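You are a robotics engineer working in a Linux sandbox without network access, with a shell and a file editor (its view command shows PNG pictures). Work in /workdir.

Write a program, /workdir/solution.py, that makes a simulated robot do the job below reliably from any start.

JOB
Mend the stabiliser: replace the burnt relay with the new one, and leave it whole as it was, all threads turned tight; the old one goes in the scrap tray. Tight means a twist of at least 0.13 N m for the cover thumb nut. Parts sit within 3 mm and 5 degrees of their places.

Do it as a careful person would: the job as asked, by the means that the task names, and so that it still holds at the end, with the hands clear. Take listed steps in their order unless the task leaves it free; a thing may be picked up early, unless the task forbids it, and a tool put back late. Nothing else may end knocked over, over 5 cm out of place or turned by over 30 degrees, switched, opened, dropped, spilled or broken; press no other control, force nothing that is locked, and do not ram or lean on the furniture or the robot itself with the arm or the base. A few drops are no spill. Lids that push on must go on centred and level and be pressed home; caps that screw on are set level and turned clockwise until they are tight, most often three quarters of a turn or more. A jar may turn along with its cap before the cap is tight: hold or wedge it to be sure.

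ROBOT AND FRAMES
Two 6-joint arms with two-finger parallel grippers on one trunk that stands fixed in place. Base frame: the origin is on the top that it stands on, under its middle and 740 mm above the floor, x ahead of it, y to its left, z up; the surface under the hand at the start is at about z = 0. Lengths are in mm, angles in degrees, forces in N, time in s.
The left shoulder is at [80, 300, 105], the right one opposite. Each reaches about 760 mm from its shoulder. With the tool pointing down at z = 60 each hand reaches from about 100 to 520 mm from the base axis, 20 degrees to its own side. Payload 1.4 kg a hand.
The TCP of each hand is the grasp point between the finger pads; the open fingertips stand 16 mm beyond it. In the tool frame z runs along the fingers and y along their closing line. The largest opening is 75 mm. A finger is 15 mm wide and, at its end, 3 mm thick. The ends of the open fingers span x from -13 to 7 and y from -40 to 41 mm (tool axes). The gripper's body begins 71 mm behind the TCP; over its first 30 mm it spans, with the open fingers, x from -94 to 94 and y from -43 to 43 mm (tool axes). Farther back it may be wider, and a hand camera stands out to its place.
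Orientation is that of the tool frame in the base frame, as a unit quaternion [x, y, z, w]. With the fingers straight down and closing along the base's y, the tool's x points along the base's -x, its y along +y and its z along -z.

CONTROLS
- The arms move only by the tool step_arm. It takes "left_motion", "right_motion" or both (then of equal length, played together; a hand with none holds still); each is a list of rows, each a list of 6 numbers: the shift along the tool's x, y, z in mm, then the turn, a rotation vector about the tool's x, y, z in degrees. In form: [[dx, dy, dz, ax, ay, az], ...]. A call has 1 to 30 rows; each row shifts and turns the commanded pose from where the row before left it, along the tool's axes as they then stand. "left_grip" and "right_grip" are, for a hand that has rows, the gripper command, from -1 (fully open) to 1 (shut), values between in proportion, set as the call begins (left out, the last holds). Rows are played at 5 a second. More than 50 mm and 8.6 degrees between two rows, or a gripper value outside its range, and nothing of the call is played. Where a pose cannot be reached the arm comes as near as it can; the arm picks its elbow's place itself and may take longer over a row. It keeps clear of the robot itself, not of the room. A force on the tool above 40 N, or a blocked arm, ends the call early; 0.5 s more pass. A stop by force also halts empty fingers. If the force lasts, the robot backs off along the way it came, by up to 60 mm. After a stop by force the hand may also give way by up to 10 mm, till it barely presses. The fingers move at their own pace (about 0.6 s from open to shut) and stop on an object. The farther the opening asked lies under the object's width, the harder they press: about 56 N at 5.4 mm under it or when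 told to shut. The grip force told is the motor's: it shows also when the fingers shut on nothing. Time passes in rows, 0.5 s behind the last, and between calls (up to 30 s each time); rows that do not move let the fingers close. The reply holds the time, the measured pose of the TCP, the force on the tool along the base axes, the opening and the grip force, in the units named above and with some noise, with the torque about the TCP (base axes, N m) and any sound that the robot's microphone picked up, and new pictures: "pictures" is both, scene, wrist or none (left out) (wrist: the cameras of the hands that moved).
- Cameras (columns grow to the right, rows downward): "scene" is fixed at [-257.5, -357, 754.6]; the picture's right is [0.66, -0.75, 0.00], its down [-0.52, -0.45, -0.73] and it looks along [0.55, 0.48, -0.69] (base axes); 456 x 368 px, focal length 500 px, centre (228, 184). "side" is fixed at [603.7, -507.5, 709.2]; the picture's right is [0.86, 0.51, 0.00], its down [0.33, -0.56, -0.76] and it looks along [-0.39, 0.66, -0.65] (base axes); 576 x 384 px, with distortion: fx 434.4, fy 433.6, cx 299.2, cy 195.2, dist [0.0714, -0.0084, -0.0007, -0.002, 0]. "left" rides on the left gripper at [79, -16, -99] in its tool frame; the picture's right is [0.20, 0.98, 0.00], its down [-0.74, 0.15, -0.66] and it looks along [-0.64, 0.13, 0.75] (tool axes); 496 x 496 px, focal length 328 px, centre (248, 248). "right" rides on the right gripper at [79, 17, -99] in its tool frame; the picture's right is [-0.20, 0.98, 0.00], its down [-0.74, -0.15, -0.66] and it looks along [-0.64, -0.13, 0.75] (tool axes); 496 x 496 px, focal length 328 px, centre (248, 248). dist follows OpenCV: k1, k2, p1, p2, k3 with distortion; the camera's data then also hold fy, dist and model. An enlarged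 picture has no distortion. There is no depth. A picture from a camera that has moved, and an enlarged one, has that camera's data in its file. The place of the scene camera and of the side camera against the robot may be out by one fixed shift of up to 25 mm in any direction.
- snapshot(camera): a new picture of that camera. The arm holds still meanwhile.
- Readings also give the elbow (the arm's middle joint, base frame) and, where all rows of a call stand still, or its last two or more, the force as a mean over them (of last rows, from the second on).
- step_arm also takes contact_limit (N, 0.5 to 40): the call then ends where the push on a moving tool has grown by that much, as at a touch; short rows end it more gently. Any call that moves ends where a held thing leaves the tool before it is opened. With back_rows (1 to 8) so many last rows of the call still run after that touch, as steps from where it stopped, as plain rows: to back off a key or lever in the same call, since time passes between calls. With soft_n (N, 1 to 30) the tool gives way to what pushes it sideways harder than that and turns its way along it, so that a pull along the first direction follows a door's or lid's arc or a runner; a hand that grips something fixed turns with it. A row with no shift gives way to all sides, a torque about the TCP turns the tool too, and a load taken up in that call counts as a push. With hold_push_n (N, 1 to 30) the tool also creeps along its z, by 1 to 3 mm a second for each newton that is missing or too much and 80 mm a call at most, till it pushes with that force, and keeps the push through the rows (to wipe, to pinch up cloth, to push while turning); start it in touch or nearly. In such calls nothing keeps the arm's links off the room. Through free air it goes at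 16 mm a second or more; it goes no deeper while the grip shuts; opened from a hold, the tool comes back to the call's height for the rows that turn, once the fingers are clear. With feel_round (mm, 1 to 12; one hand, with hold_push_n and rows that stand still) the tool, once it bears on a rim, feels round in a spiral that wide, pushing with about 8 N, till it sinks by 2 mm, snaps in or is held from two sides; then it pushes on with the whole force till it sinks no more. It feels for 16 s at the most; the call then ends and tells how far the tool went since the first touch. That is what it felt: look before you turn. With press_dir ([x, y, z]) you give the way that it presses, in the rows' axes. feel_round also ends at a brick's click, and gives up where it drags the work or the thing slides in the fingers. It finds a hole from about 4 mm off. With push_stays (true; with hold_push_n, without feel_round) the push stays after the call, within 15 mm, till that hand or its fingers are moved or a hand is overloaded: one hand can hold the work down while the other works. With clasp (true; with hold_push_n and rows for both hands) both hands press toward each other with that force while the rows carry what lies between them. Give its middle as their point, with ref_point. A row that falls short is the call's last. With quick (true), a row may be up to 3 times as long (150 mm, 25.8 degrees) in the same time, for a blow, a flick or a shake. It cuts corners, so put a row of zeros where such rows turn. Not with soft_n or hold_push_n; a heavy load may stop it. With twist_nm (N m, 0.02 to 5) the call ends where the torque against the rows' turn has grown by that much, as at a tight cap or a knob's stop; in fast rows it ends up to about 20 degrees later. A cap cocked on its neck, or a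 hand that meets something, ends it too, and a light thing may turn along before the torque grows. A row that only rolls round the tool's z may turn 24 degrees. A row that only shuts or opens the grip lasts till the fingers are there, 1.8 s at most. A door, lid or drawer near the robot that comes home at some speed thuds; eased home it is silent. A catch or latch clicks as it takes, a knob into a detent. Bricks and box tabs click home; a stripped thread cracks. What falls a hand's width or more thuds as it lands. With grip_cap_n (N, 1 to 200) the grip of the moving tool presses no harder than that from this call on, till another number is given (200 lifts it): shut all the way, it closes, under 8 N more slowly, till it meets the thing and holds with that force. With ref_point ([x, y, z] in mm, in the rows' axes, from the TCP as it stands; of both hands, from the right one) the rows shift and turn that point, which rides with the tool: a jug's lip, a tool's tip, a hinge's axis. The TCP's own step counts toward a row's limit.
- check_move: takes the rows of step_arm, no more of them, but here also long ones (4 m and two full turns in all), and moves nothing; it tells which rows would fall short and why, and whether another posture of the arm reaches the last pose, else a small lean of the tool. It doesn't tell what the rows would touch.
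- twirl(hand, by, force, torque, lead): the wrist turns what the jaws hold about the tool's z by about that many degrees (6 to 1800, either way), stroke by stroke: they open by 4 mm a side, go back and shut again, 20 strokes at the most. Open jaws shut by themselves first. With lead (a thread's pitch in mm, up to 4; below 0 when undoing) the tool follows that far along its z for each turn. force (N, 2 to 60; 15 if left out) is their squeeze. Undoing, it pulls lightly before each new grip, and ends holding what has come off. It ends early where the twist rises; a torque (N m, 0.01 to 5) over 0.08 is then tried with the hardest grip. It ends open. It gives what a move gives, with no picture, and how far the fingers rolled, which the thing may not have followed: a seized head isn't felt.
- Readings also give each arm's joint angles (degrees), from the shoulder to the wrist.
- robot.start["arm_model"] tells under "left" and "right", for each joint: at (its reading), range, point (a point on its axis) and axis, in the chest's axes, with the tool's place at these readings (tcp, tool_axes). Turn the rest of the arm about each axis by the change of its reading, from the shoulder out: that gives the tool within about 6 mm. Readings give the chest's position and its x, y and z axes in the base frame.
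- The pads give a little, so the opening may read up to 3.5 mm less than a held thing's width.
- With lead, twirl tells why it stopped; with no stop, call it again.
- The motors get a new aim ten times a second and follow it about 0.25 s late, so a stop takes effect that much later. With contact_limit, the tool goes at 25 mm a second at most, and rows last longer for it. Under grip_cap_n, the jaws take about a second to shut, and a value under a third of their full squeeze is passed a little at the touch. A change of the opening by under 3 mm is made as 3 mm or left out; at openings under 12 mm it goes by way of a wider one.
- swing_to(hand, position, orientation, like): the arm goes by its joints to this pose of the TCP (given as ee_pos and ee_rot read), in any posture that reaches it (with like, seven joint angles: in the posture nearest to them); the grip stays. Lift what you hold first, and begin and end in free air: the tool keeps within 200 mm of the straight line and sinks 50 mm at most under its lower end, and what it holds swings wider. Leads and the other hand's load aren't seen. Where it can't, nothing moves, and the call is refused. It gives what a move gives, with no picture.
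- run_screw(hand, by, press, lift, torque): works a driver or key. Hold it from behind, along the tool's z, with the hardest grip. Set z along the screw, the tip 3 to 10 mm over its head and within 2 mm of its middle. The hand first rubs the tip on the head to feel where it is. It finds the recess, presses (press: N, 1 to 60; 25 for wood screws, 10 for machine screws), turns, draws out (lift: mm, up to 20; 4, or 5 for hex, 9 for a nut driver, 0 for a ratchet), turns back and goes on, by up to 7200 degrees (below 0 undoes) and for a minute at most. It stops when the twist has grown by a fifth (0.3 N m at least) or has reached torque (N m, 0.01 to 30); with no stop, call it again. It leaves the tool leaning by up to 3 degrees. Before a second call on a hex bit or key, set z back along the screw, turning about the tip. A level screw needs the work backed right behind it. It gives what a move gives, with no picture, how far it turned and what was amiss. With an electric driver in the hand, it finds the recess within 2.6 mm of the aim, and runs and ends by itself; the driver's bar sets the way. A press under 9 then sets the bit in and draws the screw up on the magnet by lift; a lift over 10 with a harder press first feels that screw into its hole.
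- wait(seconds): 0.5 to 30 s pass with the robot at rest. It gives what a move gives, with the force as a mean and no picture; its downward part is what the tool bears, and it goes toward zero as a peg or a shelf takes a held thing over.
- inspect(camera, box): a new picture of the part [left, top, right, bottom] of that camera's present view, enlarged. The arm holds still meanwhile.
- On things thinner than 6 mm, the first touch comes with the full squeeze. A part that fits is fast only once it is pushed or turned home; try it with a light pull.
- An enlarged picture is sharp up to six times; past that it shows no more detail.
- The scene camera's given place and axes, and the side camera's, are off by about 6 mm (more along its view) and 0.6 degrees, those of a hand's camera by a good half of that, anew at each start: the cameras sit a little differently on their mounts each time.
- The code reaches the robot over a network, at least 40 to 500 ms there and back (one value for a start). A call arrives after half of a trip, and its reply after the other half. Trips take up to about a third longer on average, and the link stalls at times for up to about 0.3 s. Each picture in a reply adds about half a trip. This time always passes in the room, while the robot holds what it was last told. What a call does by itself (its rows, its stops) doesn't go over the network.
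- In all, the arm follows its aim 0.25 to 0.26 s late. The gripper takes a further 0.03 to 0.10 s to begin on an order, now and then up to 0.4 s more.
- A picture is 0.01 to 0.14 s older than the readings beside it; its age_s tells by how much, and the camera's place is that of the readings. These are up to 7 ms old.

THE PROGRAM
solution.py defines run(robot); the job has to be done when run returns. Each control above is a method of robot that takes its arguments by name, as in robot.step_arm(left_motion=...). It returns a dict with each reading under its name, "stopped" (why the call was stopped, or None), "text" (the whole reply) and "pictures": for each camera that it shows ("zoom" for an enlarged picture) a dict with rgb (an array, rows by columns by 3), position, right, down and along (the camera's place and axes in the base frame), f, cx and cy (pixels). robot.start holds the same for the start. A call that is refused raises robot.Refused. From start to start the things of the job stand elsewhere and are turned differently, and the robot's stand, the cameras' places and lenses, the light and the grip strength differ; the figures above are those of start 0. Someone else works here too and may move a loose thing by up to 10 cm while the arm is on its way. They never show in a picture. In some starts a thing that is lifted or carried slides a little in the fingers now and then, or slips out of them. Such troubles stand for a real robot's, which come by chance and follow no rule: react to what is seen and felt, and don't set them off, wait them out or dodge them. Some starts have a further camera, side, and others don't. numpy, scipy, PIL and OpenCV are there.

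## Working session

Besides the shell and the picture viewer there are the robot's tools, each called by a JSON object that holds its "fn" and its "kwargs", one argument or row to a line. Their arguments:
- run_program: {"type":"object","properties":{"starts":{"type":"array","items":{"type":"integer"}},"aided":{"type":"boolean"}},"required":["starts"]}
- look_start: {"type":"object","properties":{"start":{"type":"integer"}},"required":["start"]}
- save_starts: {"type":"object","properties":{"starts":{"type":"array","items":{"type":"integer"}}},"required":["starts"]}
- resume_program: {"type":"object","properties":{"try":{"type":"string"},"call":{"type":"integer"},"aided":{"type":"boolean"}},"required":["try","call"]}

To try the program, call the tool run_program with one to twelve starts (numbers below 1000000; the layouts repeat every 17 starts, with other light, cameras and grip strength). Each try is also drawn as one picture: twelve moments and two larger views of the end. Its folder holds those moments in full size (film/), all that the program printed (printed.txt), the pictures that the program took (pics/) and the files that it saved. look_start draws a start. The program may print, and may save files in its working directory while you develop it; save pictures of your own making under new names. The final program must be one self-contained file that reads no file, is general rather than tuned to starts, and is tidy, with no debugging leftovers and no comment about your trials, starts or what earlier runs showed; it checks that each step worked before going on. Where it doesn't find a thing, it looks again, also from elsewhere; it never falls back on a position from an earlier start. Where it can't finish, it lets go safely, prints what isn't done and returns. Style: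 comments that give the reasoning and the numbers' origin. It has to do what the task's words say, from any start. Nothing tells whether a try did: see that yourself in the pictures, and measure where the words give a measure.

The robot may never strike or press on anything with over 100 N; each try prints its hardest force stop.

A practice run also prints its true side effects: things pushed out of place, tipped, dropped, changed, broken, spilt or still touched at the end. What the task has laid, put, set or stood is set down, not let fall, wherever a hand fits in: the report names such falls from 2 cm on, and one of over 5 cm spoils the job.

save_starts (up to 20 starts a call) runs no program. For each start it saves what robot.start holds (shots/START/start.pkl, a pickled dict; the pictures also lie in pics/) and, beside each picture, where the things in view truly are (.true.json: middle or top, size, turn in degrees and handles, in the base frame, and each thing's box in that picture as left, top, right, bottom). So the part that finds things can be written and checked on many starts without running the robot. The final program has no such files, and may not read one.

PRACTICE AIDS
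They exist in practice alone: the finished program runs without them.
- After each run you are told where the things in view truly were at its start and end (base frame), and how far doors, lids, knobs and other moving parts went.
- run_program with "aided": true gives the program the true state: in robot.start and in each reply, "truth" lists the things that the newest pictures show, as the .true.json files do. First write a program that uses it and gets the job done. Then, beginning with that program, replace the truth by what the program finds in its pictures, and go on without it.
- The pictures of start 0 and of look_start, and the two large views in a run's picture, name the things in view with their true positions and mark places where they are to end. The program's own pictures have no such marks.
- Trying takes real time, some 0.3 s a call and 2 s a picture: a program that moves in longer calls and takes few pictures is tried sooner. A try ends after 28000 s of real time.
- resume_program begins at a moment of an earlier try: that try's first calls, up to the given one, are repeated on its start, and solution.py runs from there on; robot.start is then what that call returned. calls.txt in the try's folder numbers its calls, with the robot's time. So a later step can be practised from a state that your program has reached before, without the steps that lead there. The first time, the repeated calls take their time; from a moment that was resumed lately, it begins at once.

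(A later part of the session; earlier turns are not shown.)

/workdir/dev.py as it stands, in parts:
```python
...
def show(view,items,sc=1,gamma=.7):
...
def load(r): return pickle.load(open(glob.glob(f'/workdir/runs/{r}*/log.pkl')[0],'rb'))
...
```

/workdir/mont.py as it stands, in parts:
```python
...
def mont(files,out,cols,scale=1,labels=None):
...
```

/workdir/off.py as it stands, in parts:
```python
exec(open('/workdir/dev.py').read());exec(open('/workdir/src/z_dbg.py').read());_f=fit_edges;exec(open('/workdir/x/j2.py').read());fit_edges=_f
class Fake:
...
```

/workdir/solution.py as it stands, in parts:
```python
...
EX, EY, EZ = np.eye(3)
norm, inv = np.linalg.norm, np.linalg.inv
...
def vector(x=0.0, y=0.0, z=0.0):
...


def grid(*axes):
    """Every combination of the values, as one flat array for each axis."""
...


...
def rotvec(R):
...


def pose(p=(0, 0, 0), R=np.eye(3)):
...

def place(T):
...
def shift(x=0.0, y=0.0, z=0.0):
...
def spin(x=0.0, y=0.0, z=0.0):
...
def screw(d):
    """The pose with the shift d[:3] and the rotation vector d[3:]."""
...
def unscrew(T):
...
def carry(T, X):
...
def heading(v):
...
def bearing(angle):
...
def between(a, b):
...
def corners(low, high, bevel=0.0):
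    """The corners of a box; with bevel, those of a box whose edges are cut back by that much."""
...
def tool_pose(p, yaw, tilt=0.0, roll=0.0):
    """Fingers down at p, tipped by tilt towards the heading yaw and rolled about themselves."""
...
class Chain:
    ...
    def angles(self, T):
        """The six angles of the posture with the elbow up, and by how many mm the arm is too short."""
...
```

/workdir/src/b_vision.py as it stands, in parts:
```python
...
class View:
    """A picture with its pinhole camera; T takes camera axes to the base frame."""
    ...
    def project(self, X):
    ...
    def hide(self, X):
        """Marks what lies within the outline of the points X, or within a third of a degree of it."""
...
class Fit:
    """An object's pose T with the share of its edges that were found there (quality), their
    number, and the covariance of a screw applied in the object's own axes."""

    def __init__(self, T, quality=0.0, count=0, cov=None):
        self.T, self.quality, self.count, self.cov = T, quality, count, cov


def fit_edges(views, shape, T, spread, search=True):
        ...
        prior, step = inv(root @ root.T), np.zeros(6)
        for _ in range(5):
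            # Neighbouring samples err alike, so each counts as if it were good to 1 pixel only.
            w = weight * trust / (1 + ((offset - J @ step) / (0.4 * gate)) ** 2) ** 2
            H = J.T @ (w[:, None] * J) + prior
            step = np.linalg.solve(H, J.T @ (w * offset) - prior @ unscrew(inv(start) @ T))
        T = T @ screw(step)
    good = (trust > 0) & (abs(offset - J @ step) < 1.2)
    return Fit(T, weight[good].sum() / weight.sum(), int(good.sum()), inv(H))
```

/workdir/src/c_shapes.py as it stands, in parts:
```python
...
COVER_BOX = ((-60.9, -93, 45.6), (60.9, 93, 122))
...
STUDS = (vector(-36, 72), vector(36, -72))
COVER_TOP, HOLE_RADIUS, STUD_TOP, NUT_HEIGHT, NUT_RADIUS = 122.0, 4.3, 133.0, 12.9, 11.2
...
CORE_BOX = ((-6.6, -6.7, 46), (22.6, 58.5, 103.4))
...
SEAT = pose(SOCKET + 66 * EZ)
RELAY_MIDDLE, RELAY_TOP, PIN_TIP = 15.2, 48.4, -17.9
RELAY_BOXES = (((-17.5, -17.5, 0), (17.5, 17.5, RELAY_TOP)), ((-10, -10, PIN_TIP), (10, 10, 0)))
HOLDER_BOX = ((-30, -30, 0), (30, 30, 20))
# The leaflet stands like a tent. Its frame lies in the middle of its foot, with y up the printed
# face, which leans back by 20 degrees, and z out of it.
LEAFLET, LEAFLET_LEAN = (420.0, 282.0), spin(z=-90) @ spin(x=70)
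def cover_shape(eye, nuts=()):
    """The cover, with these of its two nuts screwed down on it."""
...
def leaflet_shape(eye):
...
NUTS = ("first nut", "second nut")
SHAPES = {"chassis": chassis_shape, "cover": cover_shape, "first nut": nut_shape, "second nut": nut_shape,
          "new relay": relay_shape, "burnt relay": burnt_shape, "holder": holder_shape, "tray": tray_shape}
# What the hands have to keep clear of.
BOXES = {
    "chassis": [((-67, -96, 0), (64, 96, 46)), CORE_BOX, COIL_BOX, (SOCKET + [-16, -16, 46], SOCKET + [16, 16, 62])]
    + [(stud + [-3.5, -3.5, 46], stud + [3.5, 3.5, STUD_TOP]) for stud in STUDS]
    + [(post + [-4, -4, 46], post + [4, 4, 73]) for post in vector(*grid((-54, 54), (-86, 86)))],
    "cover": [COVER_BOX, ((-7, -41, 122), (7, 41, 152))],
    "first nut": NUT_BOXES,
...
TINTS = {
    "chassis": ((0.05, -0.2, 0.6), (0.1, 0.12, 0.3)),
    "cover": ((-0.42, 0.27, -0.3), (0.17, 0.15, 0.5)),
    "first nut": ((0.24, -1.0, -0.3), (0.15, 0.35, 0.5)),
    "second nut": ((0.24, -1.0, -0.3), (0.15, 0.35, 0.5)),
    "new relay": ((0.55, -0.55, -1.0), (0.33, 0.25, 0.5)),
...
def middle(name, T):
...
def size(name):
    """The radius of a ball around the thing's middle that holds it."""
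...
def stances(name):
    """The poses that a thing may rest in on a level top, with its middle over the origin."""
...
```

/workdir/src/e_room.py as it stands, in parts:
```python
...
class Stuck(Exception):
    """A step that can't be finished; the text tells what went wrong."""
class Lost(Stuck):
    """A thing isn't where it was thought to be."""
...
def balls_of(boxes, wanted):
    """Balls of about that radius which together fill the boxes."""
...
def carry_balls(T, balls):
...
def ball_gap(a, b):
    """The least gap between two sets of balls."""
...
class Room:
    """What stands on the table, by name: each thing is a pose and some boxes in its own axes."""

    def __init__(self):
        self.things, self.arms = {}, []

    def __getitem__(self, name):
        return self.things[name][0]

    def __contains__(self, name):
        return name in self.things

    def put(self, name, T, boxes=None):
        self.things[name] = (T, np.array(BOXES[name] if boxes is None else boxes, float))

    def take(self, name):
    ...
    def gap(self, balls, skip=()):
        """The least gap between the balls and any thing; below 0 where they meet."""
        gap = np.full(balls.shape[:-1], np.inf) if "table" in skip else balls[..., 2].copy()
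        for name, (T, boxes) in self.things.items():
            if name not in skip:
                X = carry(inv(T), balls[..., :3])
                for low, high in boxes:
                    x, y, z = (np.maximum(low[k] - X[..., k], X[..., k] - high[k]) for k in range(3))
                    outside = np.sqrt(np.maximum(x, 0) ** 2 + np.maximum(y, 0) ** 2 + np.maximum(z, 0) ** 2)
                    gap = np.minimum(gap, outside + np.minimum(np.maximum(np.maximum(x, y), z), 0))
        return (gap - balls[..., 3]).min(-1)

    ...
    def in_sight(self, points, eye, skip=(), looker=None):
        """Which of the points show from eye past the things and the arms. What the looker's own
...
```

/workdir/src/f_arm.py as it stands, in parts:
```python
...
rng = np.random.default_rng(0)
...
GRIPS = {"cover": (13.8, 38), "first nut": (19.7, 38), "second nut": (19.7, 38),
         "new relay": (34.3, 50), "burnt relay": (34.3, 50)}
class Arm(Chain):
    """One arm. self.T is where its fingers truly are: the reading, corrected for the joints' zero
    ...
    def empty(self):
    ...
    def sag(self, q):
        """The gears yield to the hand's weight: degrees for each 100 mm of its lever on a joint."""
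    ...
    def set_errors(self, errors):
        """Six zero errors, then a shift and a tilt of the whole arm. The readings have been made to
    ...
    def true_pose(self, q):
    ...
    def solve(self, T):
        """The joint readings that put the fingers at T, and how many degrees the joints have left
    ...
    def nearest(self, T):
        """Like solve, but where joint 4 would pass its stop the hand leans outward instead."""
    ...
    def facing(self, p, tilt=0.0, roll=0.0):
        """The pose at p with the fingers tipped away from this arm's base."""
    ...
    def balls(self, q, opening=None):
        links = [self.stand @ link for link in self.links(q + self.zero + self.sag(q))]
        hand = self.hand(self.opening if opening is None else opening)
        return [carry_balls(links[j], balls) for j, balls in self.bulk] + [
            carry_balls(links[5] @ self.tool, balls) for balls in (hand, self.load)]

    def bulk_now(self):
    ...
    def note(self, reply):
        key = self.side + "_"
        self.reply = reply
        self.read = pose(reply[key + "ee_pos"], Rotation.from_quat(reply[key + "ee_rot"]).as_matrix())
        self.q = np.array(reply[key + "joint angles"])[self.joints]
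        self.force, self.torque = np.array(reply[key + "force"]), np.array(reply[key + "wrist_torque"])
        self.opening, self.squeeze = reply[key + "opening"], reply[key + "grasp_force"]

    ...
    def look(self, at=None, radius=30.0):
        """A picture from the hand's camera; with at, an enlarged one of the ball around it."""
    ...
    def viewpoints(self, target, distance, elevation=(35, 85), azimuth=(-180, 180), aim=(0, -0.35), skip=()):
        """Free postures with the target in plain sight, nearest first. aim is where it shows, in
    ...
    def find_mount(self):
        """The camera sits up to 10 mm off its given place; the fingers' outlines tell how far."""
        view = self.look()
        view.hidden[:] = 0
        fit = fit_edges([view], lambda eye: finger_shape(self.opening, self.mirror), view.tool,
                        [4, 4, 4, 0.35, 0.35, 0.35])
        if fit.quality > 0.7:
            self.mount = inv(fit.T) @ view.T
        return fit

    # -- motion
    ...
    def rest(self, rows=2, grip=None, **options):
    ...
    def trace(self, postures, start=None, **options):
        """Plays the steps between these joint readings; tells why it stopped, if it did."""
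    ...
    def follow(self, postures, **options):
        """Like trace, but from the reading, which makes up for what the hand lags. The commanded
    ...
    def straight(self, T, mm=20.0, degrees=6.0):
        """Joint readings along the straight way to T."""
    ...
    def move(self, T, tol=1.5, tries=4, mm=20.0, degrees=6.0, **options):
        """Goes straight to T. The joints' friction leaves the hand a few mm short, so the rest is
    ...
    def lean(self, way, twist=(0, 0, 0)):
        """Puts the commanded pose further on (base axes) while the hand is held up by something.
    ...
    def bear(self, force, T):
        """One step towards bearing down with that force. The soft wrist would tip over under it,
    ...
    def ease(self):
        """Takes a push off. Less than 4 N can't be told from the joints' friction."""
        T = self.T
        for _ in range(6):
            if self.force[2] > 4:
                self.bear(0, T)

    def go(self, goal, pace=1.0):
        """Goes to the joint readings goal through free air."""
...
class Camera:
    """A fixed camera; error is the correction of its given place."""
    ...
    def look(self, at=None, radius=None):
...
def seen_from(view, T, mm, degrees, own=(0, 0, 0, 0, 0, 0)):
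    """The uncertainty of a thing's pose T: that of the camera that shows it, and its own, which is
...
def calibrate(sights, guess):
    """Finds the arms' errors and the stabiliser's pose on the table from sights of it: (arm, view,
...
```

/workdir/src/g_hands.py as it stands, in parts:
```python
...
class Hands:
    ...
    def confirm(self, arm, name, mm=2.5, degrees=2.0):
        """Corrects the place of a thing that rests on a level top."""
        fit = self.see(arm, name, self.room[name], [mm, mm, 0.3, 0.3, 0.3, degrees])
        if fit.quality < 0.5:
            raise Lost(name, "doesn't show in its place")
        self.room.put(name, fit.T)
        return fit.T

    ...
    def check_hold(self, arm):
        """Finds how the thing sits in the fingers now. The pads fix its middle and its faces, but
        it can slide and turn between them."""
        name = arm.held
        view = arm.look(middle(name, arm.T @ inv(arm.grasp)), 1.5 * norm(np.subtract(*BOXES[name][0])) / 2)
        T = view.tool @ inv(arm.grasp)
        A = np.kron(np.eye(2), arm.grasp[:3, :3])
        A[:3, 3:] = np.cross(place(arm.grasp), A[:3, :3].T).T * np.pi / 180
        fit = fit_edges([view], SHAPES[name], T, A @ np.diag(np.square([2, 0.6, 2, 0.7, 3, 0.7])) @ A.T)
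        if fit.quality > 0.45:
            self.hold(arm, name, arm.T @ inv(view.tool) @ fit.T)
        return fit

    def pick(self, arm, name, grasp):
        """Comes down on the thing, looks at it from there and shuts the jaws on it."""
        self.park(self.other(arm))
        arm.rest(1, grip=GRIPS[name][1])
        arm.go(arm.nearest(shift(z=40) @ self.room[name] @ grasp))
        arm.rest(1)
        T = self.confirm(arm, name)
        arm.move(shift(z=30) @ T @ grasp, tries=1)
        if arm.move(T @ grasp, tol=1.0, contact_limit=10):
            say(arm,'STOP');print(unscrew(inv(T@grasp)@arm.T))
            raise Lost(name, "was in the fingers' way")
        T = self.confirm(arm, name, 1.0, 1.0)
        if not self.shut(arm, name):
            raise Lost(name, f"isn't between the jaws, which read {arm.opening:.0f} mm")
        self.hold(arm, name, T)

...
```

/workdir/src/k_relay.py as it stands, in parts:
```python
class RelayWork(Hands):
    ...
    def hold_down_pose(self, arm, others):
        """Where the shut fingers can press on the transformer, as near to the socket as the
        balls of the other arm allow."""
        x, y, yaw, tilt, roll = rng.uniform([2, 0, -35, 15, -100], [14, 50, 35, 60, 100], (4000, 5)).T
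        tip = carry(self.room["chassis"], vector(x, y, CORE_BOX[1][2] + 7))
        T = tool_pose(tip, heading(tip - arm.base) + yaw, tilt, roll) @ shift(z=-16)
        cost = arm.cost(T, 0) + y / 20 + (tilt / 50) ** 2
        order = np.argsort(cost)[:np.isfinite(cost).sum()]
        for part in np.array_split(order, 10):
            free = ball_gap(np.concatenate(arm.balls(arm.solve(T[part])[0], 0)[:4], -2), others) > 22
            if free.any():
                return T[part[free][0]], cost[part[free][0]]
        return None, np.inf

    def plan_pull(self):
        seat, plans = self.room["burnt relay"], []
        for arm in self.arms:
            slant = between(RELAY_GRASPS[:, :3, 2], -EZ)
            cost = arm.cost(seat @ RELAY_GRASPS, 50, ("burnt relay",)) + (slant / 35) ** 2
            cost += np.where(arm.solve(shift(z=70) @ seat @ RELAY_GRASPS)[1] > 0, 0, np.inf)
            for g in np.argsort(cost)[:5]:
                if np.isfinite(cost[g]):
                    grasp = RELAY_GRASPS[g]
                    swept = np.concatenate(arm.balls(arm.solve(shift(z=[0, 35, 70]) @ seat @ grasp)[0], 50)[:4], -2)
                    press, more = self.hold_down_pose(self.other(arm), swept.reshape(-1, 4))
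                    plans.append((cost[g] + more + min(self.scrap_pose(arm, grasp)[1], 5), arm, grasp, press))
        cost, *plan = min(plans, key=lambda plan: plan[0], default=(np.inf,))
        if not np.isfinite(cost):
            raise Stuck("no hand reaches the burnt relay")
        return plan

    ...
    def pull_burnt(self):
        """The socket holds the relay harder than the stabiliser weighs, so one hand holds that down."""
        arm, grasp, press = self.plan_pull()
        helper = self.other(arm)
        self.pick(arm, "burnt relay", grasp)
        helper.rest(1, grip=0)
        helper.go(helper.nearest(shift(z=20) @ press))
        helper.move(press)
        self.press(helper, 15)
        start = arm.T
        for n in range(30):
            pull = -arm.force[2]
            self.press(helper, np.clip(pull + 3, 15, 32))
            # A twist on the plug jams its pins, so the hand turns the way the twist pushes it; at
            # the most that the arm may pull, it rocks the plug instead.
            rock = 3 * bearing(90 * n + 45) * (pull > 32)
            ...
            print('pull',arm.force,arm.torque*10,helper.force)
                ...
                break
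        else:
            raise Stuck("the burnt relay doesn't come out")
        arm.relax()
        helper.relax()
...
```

```bash
cd /workdir && cat x/e14.py x/e15.py x/e16.py x/e17.py dev.py t26.py t32.py mont.py
```

```text
def run(robot):
  try:
    j=restore(robot,'/workdir/runs/021_start9/state_over.pkl',RelayWork);S=j.room['chassis'];a,b=j.arms;P=S@SEAT
    def rep(tag,t=True):
        x={k:v for k,v in a.reply.items() if not(k in('text','t','truth','pictures','stopped') or k.startswith(('left_','right_','chest','left joints','right joints')))}
        print(tag,unscrew(inv(P)@a.T@inv(a.grasp)),a.force,a.torque*10,a.reply['stopped'] or '',x or '',[(t['centre'],t['tilt']) for t in truth(robot.snapshot(camera='left'),'new relay')] if t else '')
    for off in((0,2),(1.5,0),(0,1),(0,0)):
        a.move(shift(*off,32)@P@a.grasp,tol=1.5)
        for z in(28,25,22,19.5,17,15,11,9):
            a.follow(a.straight(shift(*off,z)@P@a.grasp));rep(z,z<12) if z<20 else 0
        if (a.T@inv(a.grasp))[2,3]-P[2,3]<12.2:break
    ref=a.T
    for k in range(20):
        way=place(ref)-place(a.T);way=way*[.5,.5,0]-EZ*np.clip(1.5*(37-a.force[2]),0,7)
        st=a.lean(way,np.clip(.8*rotvec(P@a.grasp@inv(a.T)),-2,2));rep('push')
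        if a.force[2]>35 or st or a.reply.get('heard'):break
    while a.force[2]>3:
        a.lean(EZ*np.clip(1.3*a.force[2],5,20),np.clip(.8*rotvec(P@a.grasp@inv(a.T)),-2,2));rep('ease')
    for k in range(2):
        a.lean(EZ*6,np.clip(6*a.torque,-2,2));rep('try')
    a.lean(-EZ*10);a.aim=None
    j.let_go(a);j.lift(a);tell(a,'new relay')
    save_state(j,'in')
  finally: dump()
def rep(a,P,tag,name):
    x={k:v for k,v in a.reply.items() if not(k in('text','t','truth','pictures','stopped','stops so far') or k.startswith(('left_','right_','chest','left joints','right joints')))}
    print(tag,unscrew(inv(P)@a.T@inv(a.grasp)),a.force,a.torque*10,a.reply['stopped'] or '',x or '',[(t['centre'],t['yaw'],t['tilt']) for t in truth(a.robot.snapshot(camera=a.side),name)] if name else '')
def run(robot):
  try:
    j=restore(robot,'/workdir/runs/025_start9/state_in.pkl',RelayWork);S=j.room['chassis'];b,a=j.arms
    j.room.put('new relay',S@SEAT)
    G=tool_pose([0,0,146],90,42)
    j.pick(a,'cover',G);j.lift(a);j.check_hold(a)
    a.go(a.nearest(shift(z=120)@S@a.grasp),.7);j.check_hold(a);rep(a,S,'over','stabiliser cover')
    a.move(shift(z=60)@S@a.grasp);j.check_hold(a);rep(a,S,'60','stabiliser cover')
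    for z in(50,44,39,35,31,27,22,17,12,7,2,-3):
        a.follow(a.straight(shift(z=z)@S@a.grasp));rep(a,S,z,'stabiliser cover' if z<32 else None)
    for k in range(2):a.lean(-EZ*6);rep(a,S,'press','stabiliser cover')
    a.relax();j.let_go(a);j.lift(a);j.see(a,'cover',S,[1,1,1,.5,.5,.5]);tell(a,'cover');j.room.put('cover',S)
    save_state(j,'closed')
  finally: dump()
def rep(a,P,tag,name):
    x={k:v for k,v in a.reply.items() if not(k in('text','t','truth','pictures','stopped','stops so far') or k.startswith(('left_','right_','chest','left joints','right joints')))}
    print(tag,unscrew(inv(P)@a.T@inv(a.grasp))[:5],a.force,a.torque*10,round(a.opening,1),a.squeeze,a.reply['stopped'] or '',x or '',[(t['centre'],t['yaw'],t['tilt']) for t in truth(a.robot.snapshot(camera=a.side),name) if norm(t['centre']-place(a.T))<40] if name else '')
def stroke(a,c,r0,r1,dz,step=8,blind=False,**k):
    t=np.linspace(0,1,int(np.ceil(abs(r1-r0)/step))+1)
    Q=a.nearest(a.facing(c+vector(z=t*dz),0,r0+t*(r1-r0)))
    return a.trace(Q,**k) if blind else a.follow(Q[1:],**k)
def run(robot):
  try:
    j=restore(robot,'/workdir/runs/027_start9/state_closed.pkl',RelayWork);S=j.room['chassis'];b,a=j.arms
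    name='second nut';N=j.room[name];print(place(N));roll=-60
    j.pick(a,name,inv(N)@a.facing(place(N)+19*EZ,0,roll));j.lift(a);j.check_hold(a)
    seat=S@pose(STUDS[1]+122*EZ);c=place(seat)+19*EZ
    P=a.facing(c,0,roll)@inv(a.grasp);P=pose(place(seat))@spin(z=heading(P[:3,0]))
    a.go(a.nearest(shift(z=32)@P@a.grasp));j.check_hold(a);a.move(shift(z=24)@P@a.grasp)
    keep('stud',a.look(place(seat)+18*EZ,30),S=S)
    for z in(21,18,15,13,11,8,5):
        a.follow(a.straight(shift(z=z)@P@a.grasp));rep(a,P,z,'cover thumb nut')
        if z in(13,5):keep('stud',a.look(place(seat)+14*EZ,30),S=S)
    save_state(j,'nut_on')
    c=place(a.T);stroke(a,c,roll,112,-.5,blind=True);rep(a,P,'first','cover thumb nut')
    for k in range(3):
        a.rest(2,grip=34);c=place(seat)+23*EZ;a.move(a.facing(c,0,112),tries=2);stroke(a,c,112,-112,0);a.move(a.facing(c,0,-112),tol=.8);rep(a,P,'back','cover thumb nut')
        a.rest(3,grip=0,grip_cap_n=15);stroke(a,c,-112,112,-.6,blind=True);rep(a,P,'turned','cover thumb nut')
    keep('stud',a.look(place(seat)+14*EZ,30),S=S)
    save_state(j,'nut3')
  finally: dump()
def rep(a,P,tag,name):
    x={k:v for k,v in a.reply.items() if not(k in('text','t','truth','pictures','stopped','stops so far') or k.startswith(('stopped','left_','right_','chest','left joints','right joints')))}
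    print(tag,unscrew(inv(P)@a.T@inv(a.grasp))[:5],a.force,a.torque*10,round(a.opening,1),a.squeeze,(a.reply['stopped'] or '')[:50],x or '',[(t['centre'],t['yaw'],t['tilt']) for t in truth(a.robot.snapshot(camera=a.side),name) if norm(t['centre']-place(a.T))<40] if name else '')
def stroke(a,c,r0,r1,dz,step=8,blind=False,**k):
    t=np.linspace(0,1,int(np.ceil(abs(r1-r0)/step))+1)
    Q=a.nearest(a.facing(c+vector(z=t*dz),0,r0+t*(r1-r0)))
    return a.trace(Q,**k) if blind else a.follow(Q[1:],**k)
def run(robot):
  try:
    j=restore(robot,'/workdir/runs/028_start9/state_nut3.pkl',RelayWork);S=j.room['chassis'];b,a=j.arms
    seat=S@pose(STUDS[1]+122*EZ);P=seat
    for k in range(8):
        a.rest(2,grip=34);c=place(seat)+20*EZ;a.move(a.facing(c,0,112),tries=2);stroke(a,c,112,-112,0);a.move(a.facing(c,0,-112),tol=.8)
        a.rest(3,grip=0,grip_cap_n=30);st=stroke(a,c,-112,112,-.6,blind=True,twist_nm=.12);rep(a,P,'turned','cover thumb nut');print(a.q[5])
        if st:break
    for tw in(.15,.25,.25,.35,.5,.8):
        a.rest(2,grip=34);stroke(a,c,a.q[5],0,0);a.move(a.facing(c,0,0),tol=.8);a.rest(3,grip=0,grip_cap_n=200);q0=a.q[5]
        st=stroke(a,c,0,24,0,step=.8,blind=True,twist_nm=tw);rep(a,P,tw,'cover thumb nut');print(a.q[5]-q0)
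  finally: dump()
import glob,pickle,sys
from PIL import Image
from mont import mont
exec(''.join(open(f).read() for f in sorted(glob.glob('/workdir/src/[a-y]_*.py'))))
np.set_printoptions(precision=2,suppress=True,linewidth=170)
def show(view,items,sc=1,gamma=.7):
    im=(255*(np.clip(view.rgb,0,255)/255.)**gamma).astype(np.uint8)
    im[(view.hidden>0)&(cv2.erode(view.hidden,np.ones((3,3)))==0)]=(255,0,255)
    if sc!=1: im=cv2.resize(im,None,fx=sc,fy=sc,interpolation=cv2.INTER_CUBIC)
    for shape,T in items:
        loc=inv(view.T)@T
        f=edge_profiles(view,loc,shape(inv(loc)[:3,3]),8)
        if f is None: continue
        off,tr=edge_offsets(f[0],f[1],1.5)
        for uv,o,t in zip(f[4],off,tr):
            col=(0,255,0) if t>0 and abs(o)<1.2 else (255,0,0)
            cv2.circle(im,tuple(int(x) for x in ((uv+.5)*sc-.5)*16),14,col,-1,cv2.LINE_AA,4)
    return Image.fromarray(im)
def load(r): return pickle.load(open(glob.glob(f'/workdir/runs/{r}*/log.pkl')[0],'rb'))
def keepmask(view,T,edges):
    X = carry(T, edges[:, :3]);uv = view.pixel(X)
    along = view.pixel(X + 0.01 * edges[:, 3:6] @ T[:3, :3].T) - uv
    return (X[:, 2] > 20) & view.shows(uv) & (np.linalg.norm(along, axis=1) * X[:, 2] > 0.002 * view.f)
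def refine(groups,D,sig,gates=(3,3,2,2,1.5,1.5,1.2,1.2),verbose=True):
    """groups: dicts(views=[(view,shape(eye,D))],T,cov,[T0]); D: dict of params; sig: dict of prior sigmas"""
    names=list(sig);D=dict(D);D0=dict(D);n=len(names)
    for g in groups: g.setdefault('T0',g['T'].copy())
    for gate in gates:
        S=np.diag([1/sig[k]**2 for k in names]);b=S@np.array([D0[k]-D[k] for k in names]);back=[];rs=[]
        for g in groups:
            Js,Ks,os,ws=[],[],[],[]
            for v,shape in g['views']:
                loc=inv(v.T)@g['T'];eye=inv(loc)[:3,3];E=shape(eye,D)
                f=edge_profiles(v,loc,E,int(max(10,3*gate)))
                if f is None: continue
                keep=keepmask(v,loc,E);off,tr=edge_offsets(f[0],f[1],gate);K=np.zeros((len(off),n))
                for i,k in enumerate(names):
                    for h in(.01,-.01):
                        E2=shape(eye,{**D,k:D[k]+h})
                        if E2.shape==E.shape:
                            d=((v.pixel(carry(loc,E2[keep,:3]))-f[4])*f[5]).sum(1)/h
                            if abs(d).max()<200:K[:,i]=d;break
                Js.append(f[2]);Ks.append(K);os.append(off);ws.append(f[3]*tr/(1+(off/(.5*gate))**2)**2)
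            if not Js: back.append(None);continue
            J,K,o,w=map(np.concatenate,(Js,Ks,os,ws));rs.append((w@o**2,w.sum()))
            P=np.linalg.inv(g['cov']);H=J.T@(w[:,None]*J)+P;C=J.T@(w[:,None]*K);r=J.T@(w*o)-P@unscrew(inv(g['T0'])@g['T'])
            Hi=np.linalg.inv(H);S+=K.T@(w[:,None]*K)-C.T@Hi@C;b+=K.T@(w*o)-C.T@Hi@r;back.append((Hi,C,r))
        d=np.linalg.solve(S,b)
        for k,x in zip(names,d):D[k]+=x
        for g,bk in zip(groups,back):
            if bk:g['T']=g['T']@screw(bk[0]@(bk[2]-bk[1]@d));g['post']=bk[0]
    rs=np.array(rs).sum(0);sd=np.sqrt(np.diag(np.linalg.inv(S)))
    if verbose:print('rms',round(np.sqrt(rs[0]/rs[1]),3),' '.join(f'{k}={D[k]:.2f}({s:.2f})' for k,s in zip(names,sd)))
    return D
def asview(l):
    v=View.__new__(View);v.rgb=l['rgb'].astype(np.float32);v.h,v.w=v.rgb.shape[:2];v.f=l['f'];v.c=l['c'];v.T=l['T'].copy();v.tool=l['tool']
    v.hidden=np.unpackbits(l['hidden'])[:v.h*v.w].reshape(v.h,v.w).copy();return v
def shows(r,idx=None,cols=4,sc=.9,out='v/a.png'):
    L=load(r);ims=[];lab=[]
    for i,l in enumerate(L):
        if idx is not None and i not in idx:continue
        n=l['tag'].split(':')[-1];sh=SHAPES.get(n)
        ims.append(show(asview(l),[(sh,l['fit'])] if sh and 'fit' in l else []));lab.append(f"{i} {l['tag']} {l.get('quality',0):.2f}")
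    mont(ims,out,cols,sc,lab)
exec(open('dev.py').read())
import json,time
class Fake:pass
def world(s):
    r=Fake();r.start=pickle.load(open(f'shots/{s}/start.pkl','rb'));j=Hands(r);room=j.room
    for f in glob.glob(f'shots/{s}/pics/*.true.json'):
      for t in json.load(open(f))['things']:
        if 'centre' not in t:continue
        c,n=t['centre'],t['name'];T=shift(c[0],c[1])@spin(z=t['yaw']+90)
        if n=='leaflet':
            room.put(n,T@shift(-96)@spin(y=20),[((0,-210,0),(30,210,282))]);room.put('back',T@shift(96)@spin(y=-20),[((-30,-210,0),(0,210,282))])
        elif n=='voltage stabiliser':room.put('chassis',T)
        elif n=='relay holder':room.put('holder',T)
        elif n=='scrap tray':room.put('tray',T)
        elif n=='new relay':room.put('new relay',lying(c[0],c[1],t['yaw']))
    return j
if __name__=='__main__':
  for s in range(17):
    j=world(s);t0=time.time()
    if 'new relay' not in j.room or 'holder' not in j.room:print(s,'missing');continue
    for hc in(100,0):
        j.holder_cost=hc
        try:ch,tot=j.plan_relay(j.room['new relay'],j.room['chassis']@SEAT)
        except Stuck as e:print(s,e);continue
        print(s,hc,round(tot,1),round(time.time()-t0,1),[(a.side[0],int(round(between(g[:3,2],-EZ))),int(round(between((P@g)[:3,2],-EZ))),np.int32(place(P)).tolist()) for a,g,P in ch])
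exec(open('t26.py').read().split("if __name__")[0])
def why(a,T,op,skip):
    q,sl=a.solve(T);B=a.balls(q,op);out={}
    for n in list(a.room.things)+['table']:
        if n in skip:continue
        sk=[k for k in list(a.room.things)+['table'] if k!=n]
        g=[float(a.room.gap(b,sk))-(12 if i<3 else 0) if len(b) and not(i==0 and n==a.side) else 99 for i,b in enumerate(B)]
        if min(g)<3:out[n]=('ufwhl'[int(np.argmin(g))],round(min(g),1))
    return round(float(sl),1),out,round(float(ball_gap(B[3],B[0])),1)
for s in(6,13,16):
    j=world(s);R=j.room['new relay'];print(s,{n:np.int32(place(j.room[n])[:2]).tolist() for n in j.room.things if n in BOXES or n=='leaflet'})
    for a in j.arms:
        for g in RELAY_GRASPS:
            T=R@g
            if abs(T[2,1])<.3 and T[2,2]<-.3 and a.solve(T)[1]>-3:print('  ',a.side,int(round(between(g[:3,2],-EZ))),np.int32(g[:3,0]*10),why(a,T,50,('new relay',)))
    st=j.room['holder']@shift(z=24)@spin(z=np.arange(0,360,15))
    for a in j.arms:
        c=a.cost((st[:,None]@RELAY_GRASPS),50,('new relay',));b=np.round(between(RELAY_GRASPS[:,:3,2],-EZ))
        print('  holder',a.side,{int(x):int(np.isfinite(c[:,b==x]).sum()) for x in np.unique(b)})
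        c=a.cost(j.room['chassis']@SEAT@RELAY_GRASPS,50,('new relay',));print('  seat',a.side,b[np.isfinite(c)])
import sys
from PIL import Image, ImageDraw
def mont(files,out,cols,scale=1,labels=None):
    ims=[Image.open(f).convert('RGB') if isinstance(f,str) else f for f in files]
    ims=[i.resize((int(i.width*scale),int(i.height*scale)),Image.LANCZOS) for i in ims]
    w=max(i.width for i in ims);h=max(i.height for i in ims)
    rows=(len(ims)+cols-1)//cols
    M=Image.new('RGB',(w*cols,h*rows))
    for k,i in enumerate(ims):
        d=ImageDraw.Draw(i); d.text((3,3),labels[k] if labels else (files[k][-28:] if isinstance(files[k],str) else str(k)),fill=(255,255,0))
        M.paste(i,(k%cols*w,k//cols*h))
    M.save(out)
if __name__=='__main__':
    mont(sys.argv[4:],sys.argv[1],int(sys.argv[2]),float(sys.argv[3]))
```

View /workdir/start0/pics/000_side.png

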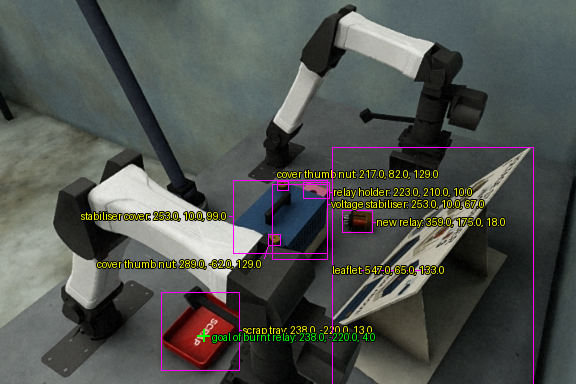

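```bash
cd /workdir && ls runs | tail -15 && ls runs/030* && nproc && python3 - <<'E'
import json,glob
print(json.dumps(json.load(open(glob.glob('shots/0/pics/*side.true.json')[0])),indent=0)[:2500].replace('\n',' '))
E
python3 mont.py v/a.png 5 0.7 $(for s in 0 1 2 6 8 10 11 12 13 16; do ls shots/$s/pics/*scene.png; done)
```

```text
016_start9
017_start9
018_start9
019_start9
020_start9
021_start9
022_start9
023_start9
024_start9
025_start9
026_start9
027_start9
028_start9
029_start9
030_start9
calls.txt
film
film.png
log.pkl
pics
printed.txt
solution.py
2
{ "time_s": 0.0, "things": [ { "name": "stabiliser cover", "centre": [ 253.0, 10.0, 99.0 ], "size": [ 186.0, 122.0, 106.0 ], "yaw": -90.0, "tilt": 0, "foot_top_z": [ 46.0, 152.0 ], "handles": [ [ 253.0, 10.0, 146.0 ] ], "box": [ 233, 180, 327, 253 ] }, { "name": "new relay", "centre": [ 359.0, 175.0, 18.0 ], "size": [ 35.0, 35.0, 67.0 ], "yaw": 20.0, "tilt": 90, "foot_top_z": [ 0.0, 35.0 ], "box": [ 342, 210, 372, 232 ] }, { "name": "cover thumb nut", "centre": [ 289.0, -62.0, 129.0 ], "size": [ 22.0, 22.0, 13.0 ], "yaw": -90.0, "tilt": 0, "foot_top_z": [ 122.0, 135.0 ], "box": [ 268, 234, 280, 245 ] }, { "name": "cover thumb nut", "centre": [ 217.0, 82.0, 129.0 ], "size": [ 22.0, 22.0, 13.0 ], "yaw": -90.0, "tilt": 0, "foot_top_z": [ 122.0, 135.0 ], "box": [ 277, 181, 288, 190 ] }, { "name": "scrap", "top": [ 238.0, -220.0, 4.0 ], "size": [ 114.0, 94.0 ], "yaw": -90.0 }, { "name": "scrap tray", "centre": [ 238.0, -220.0, 13.0 ], "size": [ 120.0, 100.0, 25.0 ], "yaw": -90.0, "tilt": 0, "foot_top_z": [ 0.0, 25.0 ], "box": [ 161, 292, 239, 370 ] }, { "name": "relay holder", "centre": [ 223.0, 210.0, 10.0 ], "size": [ 60.0, 60.0, 20.0 ], "yaw": -90.0, "tilt": 0, "foot_top_z": [ 0.0, 20.0 ], "box": [ 303, 182, 329, 198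 ] }, { "name": "leaflet", "centre": [ 547.0, 65.0, 133.0 ], "size": [ 420.0, 193.0, 265.0 ], "yaw": -99.0, "tilt": 0, "foot_top_z": [ 0.0, 265.0 ], "box": [ 332, 147, 533, 395 ] }, { "name": "voltage stabiliser", "centre": [ 253.0, 10.0, 67.0 ], "size": [ 192.0, 128.0, 133.0 ], "yaw": -90.0, "tilt": 0, "foot_top_z": [ 0.0, 133.0 ], "box": [ 272, 184, 327, 259 ] } ] }
```

View /workdir/v/a.png

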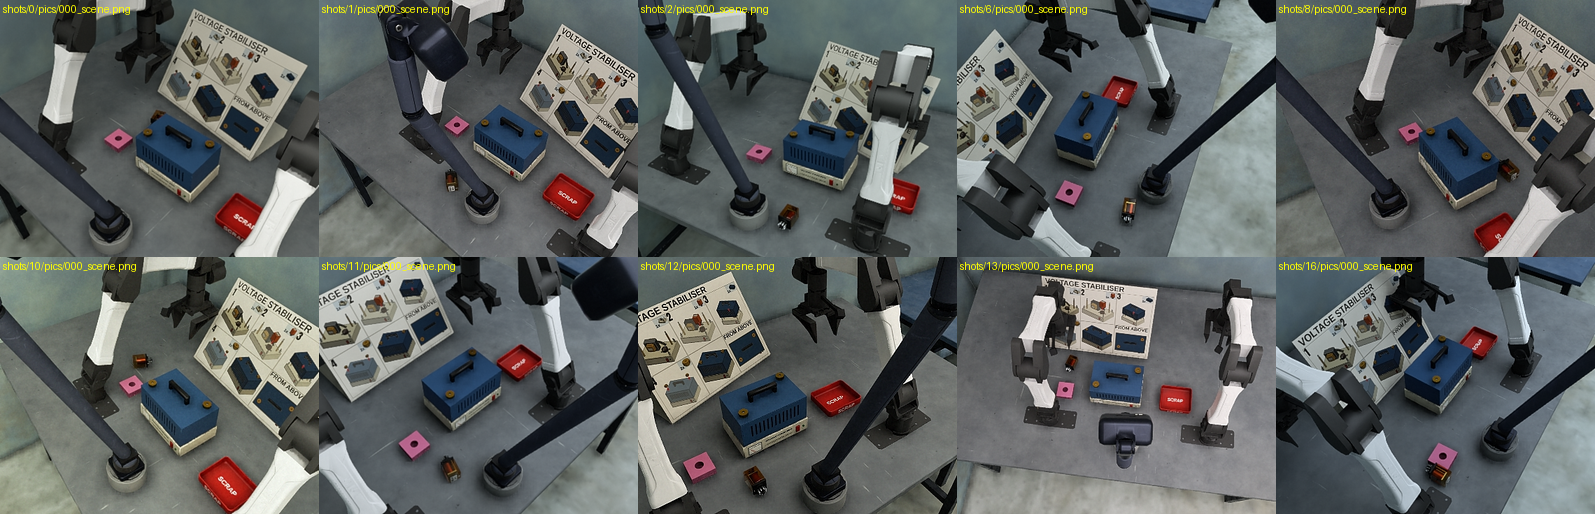

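```bash
cd /workdir && ls runs/001*/pics | head -40; ls v; cat runs/030*/printed.txt | tail -30
```

```text
a.png
b.png
turned [ 1.5 -4.3  0.8  0.2 -0.4] [3.7 1.7 2.5] [-1.3 -1.4  0.5] 19.7 25.2   [([289.0, -62.0, 132.0], 3.0, 0)]
101.6
turned [ 1.7 -4.6  0.4  0.4 -0.3] [1.1 1.2 0.2] [-1.4 -1.1  0.9] 19.7 25.9   [([289.0, -62.0, 131.0], 139.0, 0)]
101.3
turned [ 0.9 -4.   0.7  0.1 -0.3] [2.7 3.3 3.2] [-1.2 -0.6  0.6] 19.7 26.1   [([289.0, -62.0, 130.0], -87.0, 0)]
102.3
turned [ 1.2 -3.8  1.   0.1  0. ] [2.5 1.6 3. ] [-0.1 -2.1  0.6] 19.7 25.9   [([289.0, -62.0, 130.0], 49.0, 0)]
101.6
turned [ 1.2 -4.1  2.2 -0.7  0.2] [4.  2.2 2.7] [-0.3 -0.7  0.6] 19.7 26.7   [([289.0, -62.0, 129.0], -177.0, 0)]
102.0
turned [ 3.  -3.9  2.3  0.  -0.5] [-2.1 -0.9 -2.5] [-0.9  0.6 -1. ] 19.7 26.3 stopped in row 25 (right hand): the torque grew by  [([289.0, -62.0, 129.0], -13.0, 0)]
72.5
0.15 [ 2.1  1.   1.8  0.  -0.1] [-0.4  0.2 -0.4] [-0.3  0.7  0. ] 19.9 57.0 stopped in row 5 (right hand): the torque grew by   [([289.0, -62.0, 129.0], -14.0, 0)]
0.40000000000000013
0.25 [ 2.6  0.5  1.8  0.1 -0.1] [-0.3  0.2  0.5] [ 0.4  0.7 -0.3] 19.9 56.4 stopped in row 11 (right hand): the torque grew by  [([289.0, -62.0, 129.0], -19.0, 0)]
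3.8
0.25 [ 2.1  0.7  1.7 -0.1 -0.1] [-0.9 -0.7  0.2] [-0.9  0.4  0.7] 19.4 57.3 stopped in row 5 (right hand): the torque grew by   [([289.0, -62.0, 129.0], -19.0, 0)]
0.10000000000000009
0.35 [2.6 0.4 0.9 0.  0.1] [0.3 0.3 0.2] [-2.   0.1  0.6] 19.4 56.7 stopped in row 10 (right hand): the torque grew by  [([289.0, -62.0, 128.0], -22.0, 0)]
2.5
0.5 [ 2.4  0.   1.1 -0.7 -0.5] [ 0.4 -0.9  0.2] [ 2.4  0.9 -0.8] 19.4 57.5 stopped in row 21 (right hand): the torque grew by  [([289.0, -62.0, 128.0], -30.0, 0)]
9.6
0.8 [ 4.8  0.8  0.7 -0.2 -0.6] [2.  1.  1.2] [ 3.  -0.6  6.5] 19.4 56.6   [([289.0, -62.0, 128.0], -37.0, 0)]
16.2ls: cannot access 'runs/001*/pics': No such file or directory
```

```bash
cd /workdir && mkdir -p old/src2 && cp src/* old/src2/ && rm src/g_hands.py src/k_relay.py && mkdir -p old/t && mv t[0-9]*.py t2.pkl M.pkl cal.pkl finger.pkl relayviews.pkl old/t/ && python3 - <<'E'
import re
def sub(f,a,b,n=1):
    s=open(f).read(); assert s.count(a)>=1,(f,a); open(f,'w').write(s.replace(a,b) if n==0 else s.replace(a,b,n))
f='src/b_vision.py'
sub(f,'''    """An object's pose T with the share of its edges that were found there (quality), their
    number, and the covariance of a screw applied in the object's own axes."""

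    def __init__(self, T, quality=0.0, count=0, cov=None):
        self.T, self.quality, self.count, self.cov = T, quality, count, cov
''','''    """An object's pose T, the number of its edge samples that are in sight, the share of them that
    were found (quality), and the covariance of a screw applied in the object's own axes."""

    def __init__(self, T, count=0, quality=0.0, cov=None):
        self.T, self.count, self.quality, self.cov = T, count, quality, cov
        # A few samples may well lie on other things' edges by chance.
        self.merit = quality * min(1.0, count / 40) ** 0.5
''')
sub(f,'return Fit(T, weight[good].sum() / weight.sum(), int(good.sum()), inv(H))','return Fit(T, len(good), weight[good].sum() / weight.sum(), inv(H))')
f='src/c_shapes.py'
sub(f,'HOLDER_BOX = ((-30, -30, 0), (30, 30, 20))\n','''# The holder has a round hole for the pins, so a relay stands in it on its boss, turned any way.
HOLDER_BOX, STAND = ((-30, -30, 0), (30, 30, 20)), shift(z=24)
''')
f='src/e_room.py'
sub(f,'''    """What stands on the table, by name: each thing is a pose and some boxes in its own axes."""

    def __init__(self):
        self.things, self.arms = {}, []
''','''    """What stands on the table, by name: each thing is a pose and some boxes in its own axes.
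    While small things may lie anywhere, the table counts as being as high as they are."""

    def __init__(self):
        self.things, self.arms, self.table = {}, [], 0.0
''')
sub(f,'else balls[..., 2].copy()','else balls[..., 2] - self.table')
f='src/f_arm.py'
sub(f,'''        links = [self.stand @ link for link in self.links(q + self.zero + self.sag(q))]
        hand = self.hand(self.opening if opening is None else opening)
        return [carry_balls(links[j], balls) for j, balls in self.bulk] + [
            carry_balls(links[5] @ self.tool, balls) for balls in (hand, self.load)]
''','''        """Upper arm, forearm, wrist, hand and load; with an opening, the hand is taken to be empty."""
        links = [self.stand @ link for link in self.links(q + self.zero + self.sag(q))]
        front = (self.hand(self.opening), self.load) if opening is None else (self.hand(opening), self.load[:0])
        return [carry_balls(links[j], balls) for j, balls in self.bulk] + [
            carry_balls(links[5] @ self.tool, balls) for balls in front]
''')
sub(f,'''        if fit.quality > 0.7:
            self.mount = inv(fit.T) @ view.T
        return fit
''','''        if fit.quality > 0.7:
            self.mount = inv(fit.T) @ view.T
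        return fit.quality > 0.7
''')
sub(f,'        self.reply = reply\n','')
sub(f,'''        """Takes a push off. Less than 4 N can't be told from the joints' friction."""
        T = self.T
        for _ in range(6):
            if self.force[2] > 4:
                self.bear(0, T)
''','''        """Takes a push or pull off, as far as it can be told from friction and a load's weight."""
        T = self.T
        for _ in range(10):
            if not -12 < self.force[2] < 5:
                self.bear(0, T)

    def lower(self, T, until, force, touch=0.0):
        """Sinks towards the pose T and returns the height above it at which the hand ends: under
        until, or where it has come to bear with that force. Steps of 3 mm, always downward, keep
        the joints sliding, so that the hand also steers sideways to within half a millimetre.
        The force is judged by the way that the hand falls behind, which friction doesn't falsify;
        higher than touch, the hand may still be crossing the dead band of its joints."""
        lead, height = 0.0, self.T[2, 3] - T[2, 3]
        while height > until and lead < (2 * force if height < touch + 4 else 30):
            self.follow(self.straight(shift(z=height - 3) @ T))
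            sunk, height = height - self.T[2, 3] + T[2, 3], self.T[2, 3] - T[2, 3]
            lead = 0.0 if sunk > 2 else lead + 3 - max(sunk, 0)
        return height
''')
E
cat > src/g_eyes.py <<'E'


# ----------------------------------------------------------- finding things

def settled(name, old, new):
    """The resting pose old, slid and turned on its level top as near to the pose new as it gets."""
    before, after = middle(name, old), middle(name, new)
    return shift(*after[:2]) @ spin(z=rotvec(new @ inv(old))[2]) @ shift(*-before[:2]) @ old


class Eyes:
    """Keeps track of where everything is. places holds where the parts belong in the stabiliser's
    frame, and fitted names those that are there."""

    def __init__(self, robot):
        self.room = Room()
        self.arms = [Arm(robot, side, self.room, robot.start) for side in ("left", "right")]
        self.cameras = [Camera(robot, name) for name in ("scene", "side") if name in robot.start["pictures"]]
        self.places = {"cover": np.eye(4), "burnt relay": SEAT}
        self.places.update({nut: pose(stud + COVER_TOP * EZ) for nut, stud in zip(NUTS, STUDS)})
        self.fitted, self.surveyed = set(self.places), False
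        for arm in self.arms:
            self.room.put(arm.side, pose(arm.base), [((-38, -38, 0), (45, 38, 135)), ((-36, -100, 0), (36, 100, 3))])
        # The robot's mast leans back from a round foot on the origin.
        self.room.put("foot", np.eye(4), [((-47, -25, 0), (47, 25, 50)), ((-25, -47, 0), (25, 47, 50)),
                                          ((-38, -38, 0), (38, 38, 50)), ((-34, -34, 0), (34, 34, 120))])
        self.room.put("mast", shift(z=90) @ spin(y=-23), [((-24, -24, 0), (24, 24, 600))])

    def other(self, arm):
        return self.arms[arm is self.arms[0]]

    def park(self, arm, yaw=18.0):
        goal = arm.solve(arm.facing(arm.base + 190 * bearing(arm.mirror * yaw) + 230 * EZ, 22))[0]
        if abs(goal - arm.q).max() > 5:
            arm.go(goal)

    def home(self, name):
        return self.room["chassis"] @ self.places[name]

    def put(self, name, T):
        """Notes a thing's place. The stabiliser takes its parts with it."""
        if name == "cover" and name in self.fitted:
            name, T = "chassis", T @ inv(self.places[name])
        self.room.put(name, T)
        if name == "chassis":
            for part in self.fitted:
                self.room.put(part, self.home(part))

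    def outside(self):
        """What shows of the stabiliser."""
        return "cover" if "cover" in self.fitted else "chassis"

    # -- fitting shapes

    def fit(self, view, name, T, own):
        """Fits a thing that is expected at T; own says how far off it may be, in base axes."""
        nuts = [i for i, nut in enumerate(NUTS) if nut in self.fitted]
        skip = ("chassis", *self.fitted) if name in self.fitted and "relay" not in name else (name,)
        skip = {*skip} - {"cover"} | {name}

        def shape(eye):
            edges = cover_shape(eye, nuts) if name == "cover" else SHAPES[name](eye)
            return edges[self.room.in_sight(carry(T, edges[:, :3]), place(view.T), skip, view.camera)]

        return fit_edges([view], shape, T, seen_from(view, T, *view.camera.doubt, own))

    def close_up(self, camera, name, T, mm):
        """A picture of the thing. Enlarged to under 0.2 mm a pixel, it would show the knurls and
        bevels that the shapes leave out."""
        return camera.look(middle(name, T), max(50, size(name) + 3 * mm + camera.doubt[0]))

    def confirm(self, camera, name, mm=3.0, degrees=3.0, turns=(0,)):
        """Corrects the place of a thing at rest, and returns its pose as this camera sees it.
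        turns are the ways that it may be turned about its own z and look nearly the same."""
        guesses = self.room[name] @ spin(z=np.array(turns))
        view = self.close_up(camera, name, guesses[0], mm)
        fits = [self.fit(view, name, T, [mm, mm, 0.3, 0.3, 0.3, degrees]) for T in guesses]
        k = np.argmax([fit.merit - 0.04 * (fit is not fits[0]) for fit in fits])
        if fits[k].merit > 0.5:
            self.put(name, settled(name, guesses[k], fits[k].T))
            return fits[k].T
        if fits[0].count < 30:
            return guesses[0]
        raise Lost(name, "doesn't show in its place")

    def visit(self, target, distance, elevation=(45, 85), azimuth=(-180, 180), skip=(), first=None):
        """Takes an empty hand to where it sees the target, the nearer one if it can, and returns it."""
        for arm in sorted(self.arms, key=lambda arm: (arm is not first, norm(target - arm.base))):
            postures = arm.viewpoints(target, distance, elevation, azimuth, skip=(*skip, "arms"))
            if len(postures) and not arm.held:
                if not self.other(arm).held:
                    self.park(self.other(arm))
                arm.rest(1, grip=75)
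                arm.go(postures[0])
                arm.rest(1)
                return arm
        return None

    def study(self, name, first=None):
        """Has a close look at a thing. Only the marks on a relay's top tell where its key is, so
        a lying one is looked at from that end, if a hand gets there."""
        T = self.room[name]
        target, distance = middle(name, T) + 15 * EZ, np.array([130, 220]) + size(name) / 2
        lying = abs(T[2, 2]) < 0.5
        skip = ("chassis", *self.fitted) if name == self.outside() else (name,)
        arm = lying and self.visit(target, distance, (40, 68), heading(T[:3, 2]) + np.array([-40, 40]), skip)
        arm = arm or self.visit(target, distance, skip=skip, first=first)
        turns = (0, 90, 180, 270) if "relay" in name else (0, 180) if name == "chassis" else (0,)
        self.confirm(arm or self.cameras[0], name, 5, 5, turns)

    # -- searching

    def likely_spots(self, view, name):
        """Places where a thing of this colour could rest, the likeliest first."""
        for other in (*NUTS, "new relay", "burnt relay"):
            if other in self.room:
                view.hide(carry(self.room[other], corners(*BOXES[other][0])))
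        x, y = np.meshgrid(np.arange(-60, 640, 4.0), np.arange(-640, 641, 4.0), indexing="ij")
        tops = self.room.top(vector(x, y).reshape(-1, 3))
        if name == "cover" and name in self.fitted:
            tops[:, 2] = COVER_BOX[0][2]
        points = tops + middle(name, stances(name)[0]) * (1.5 if name in ("cover", "chassis") else 1)
        uv = view.project(points)
        shown = view.shows(uv)
        shown[shown] = self.room.in_sight(points[shown], place(view.T), looker=view.camera)
        if shown.sum() < 100:
            return np.zeros((0, 3))
        colour = np.log(view.colour(uv.reshape(x.shape + (2,))).reshape(-1, 3) + 12)
        red, green, blue = (colour - np.median(colour[shown], 0)).T
        usual, scatter = TINTS[name]
        off = (vector(red - green, blue - green, (red + green + blue) / 3) - usual) / scatter
        like = ndimage.gaussian_filter((shown * np.exp(-0.5 * (off ** 2).sum(1))).reshape(x.shape), size(name) / 12)
        peak = ((like == ndimage.maximum_filter(like, int(size(name) / 2))) & (like > 0.06)).ravel()
        return tops[peak][np.argsort(-like.ravel()[peak])][:3]

    def identify(self, camera, name, spot):
        """The best fit of a thing in any of its stances around the spot, and that stance."""
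        guesses = pose(spot) @ stances(name)
        if name == "new relay" and "holder" in self.room and norm(spot - place(self.room["holder"])) < 50:
            guesses = np.concatenate([guesses, self.room["holder"] @ STAND @ spin(z=[0, 30, 60])])
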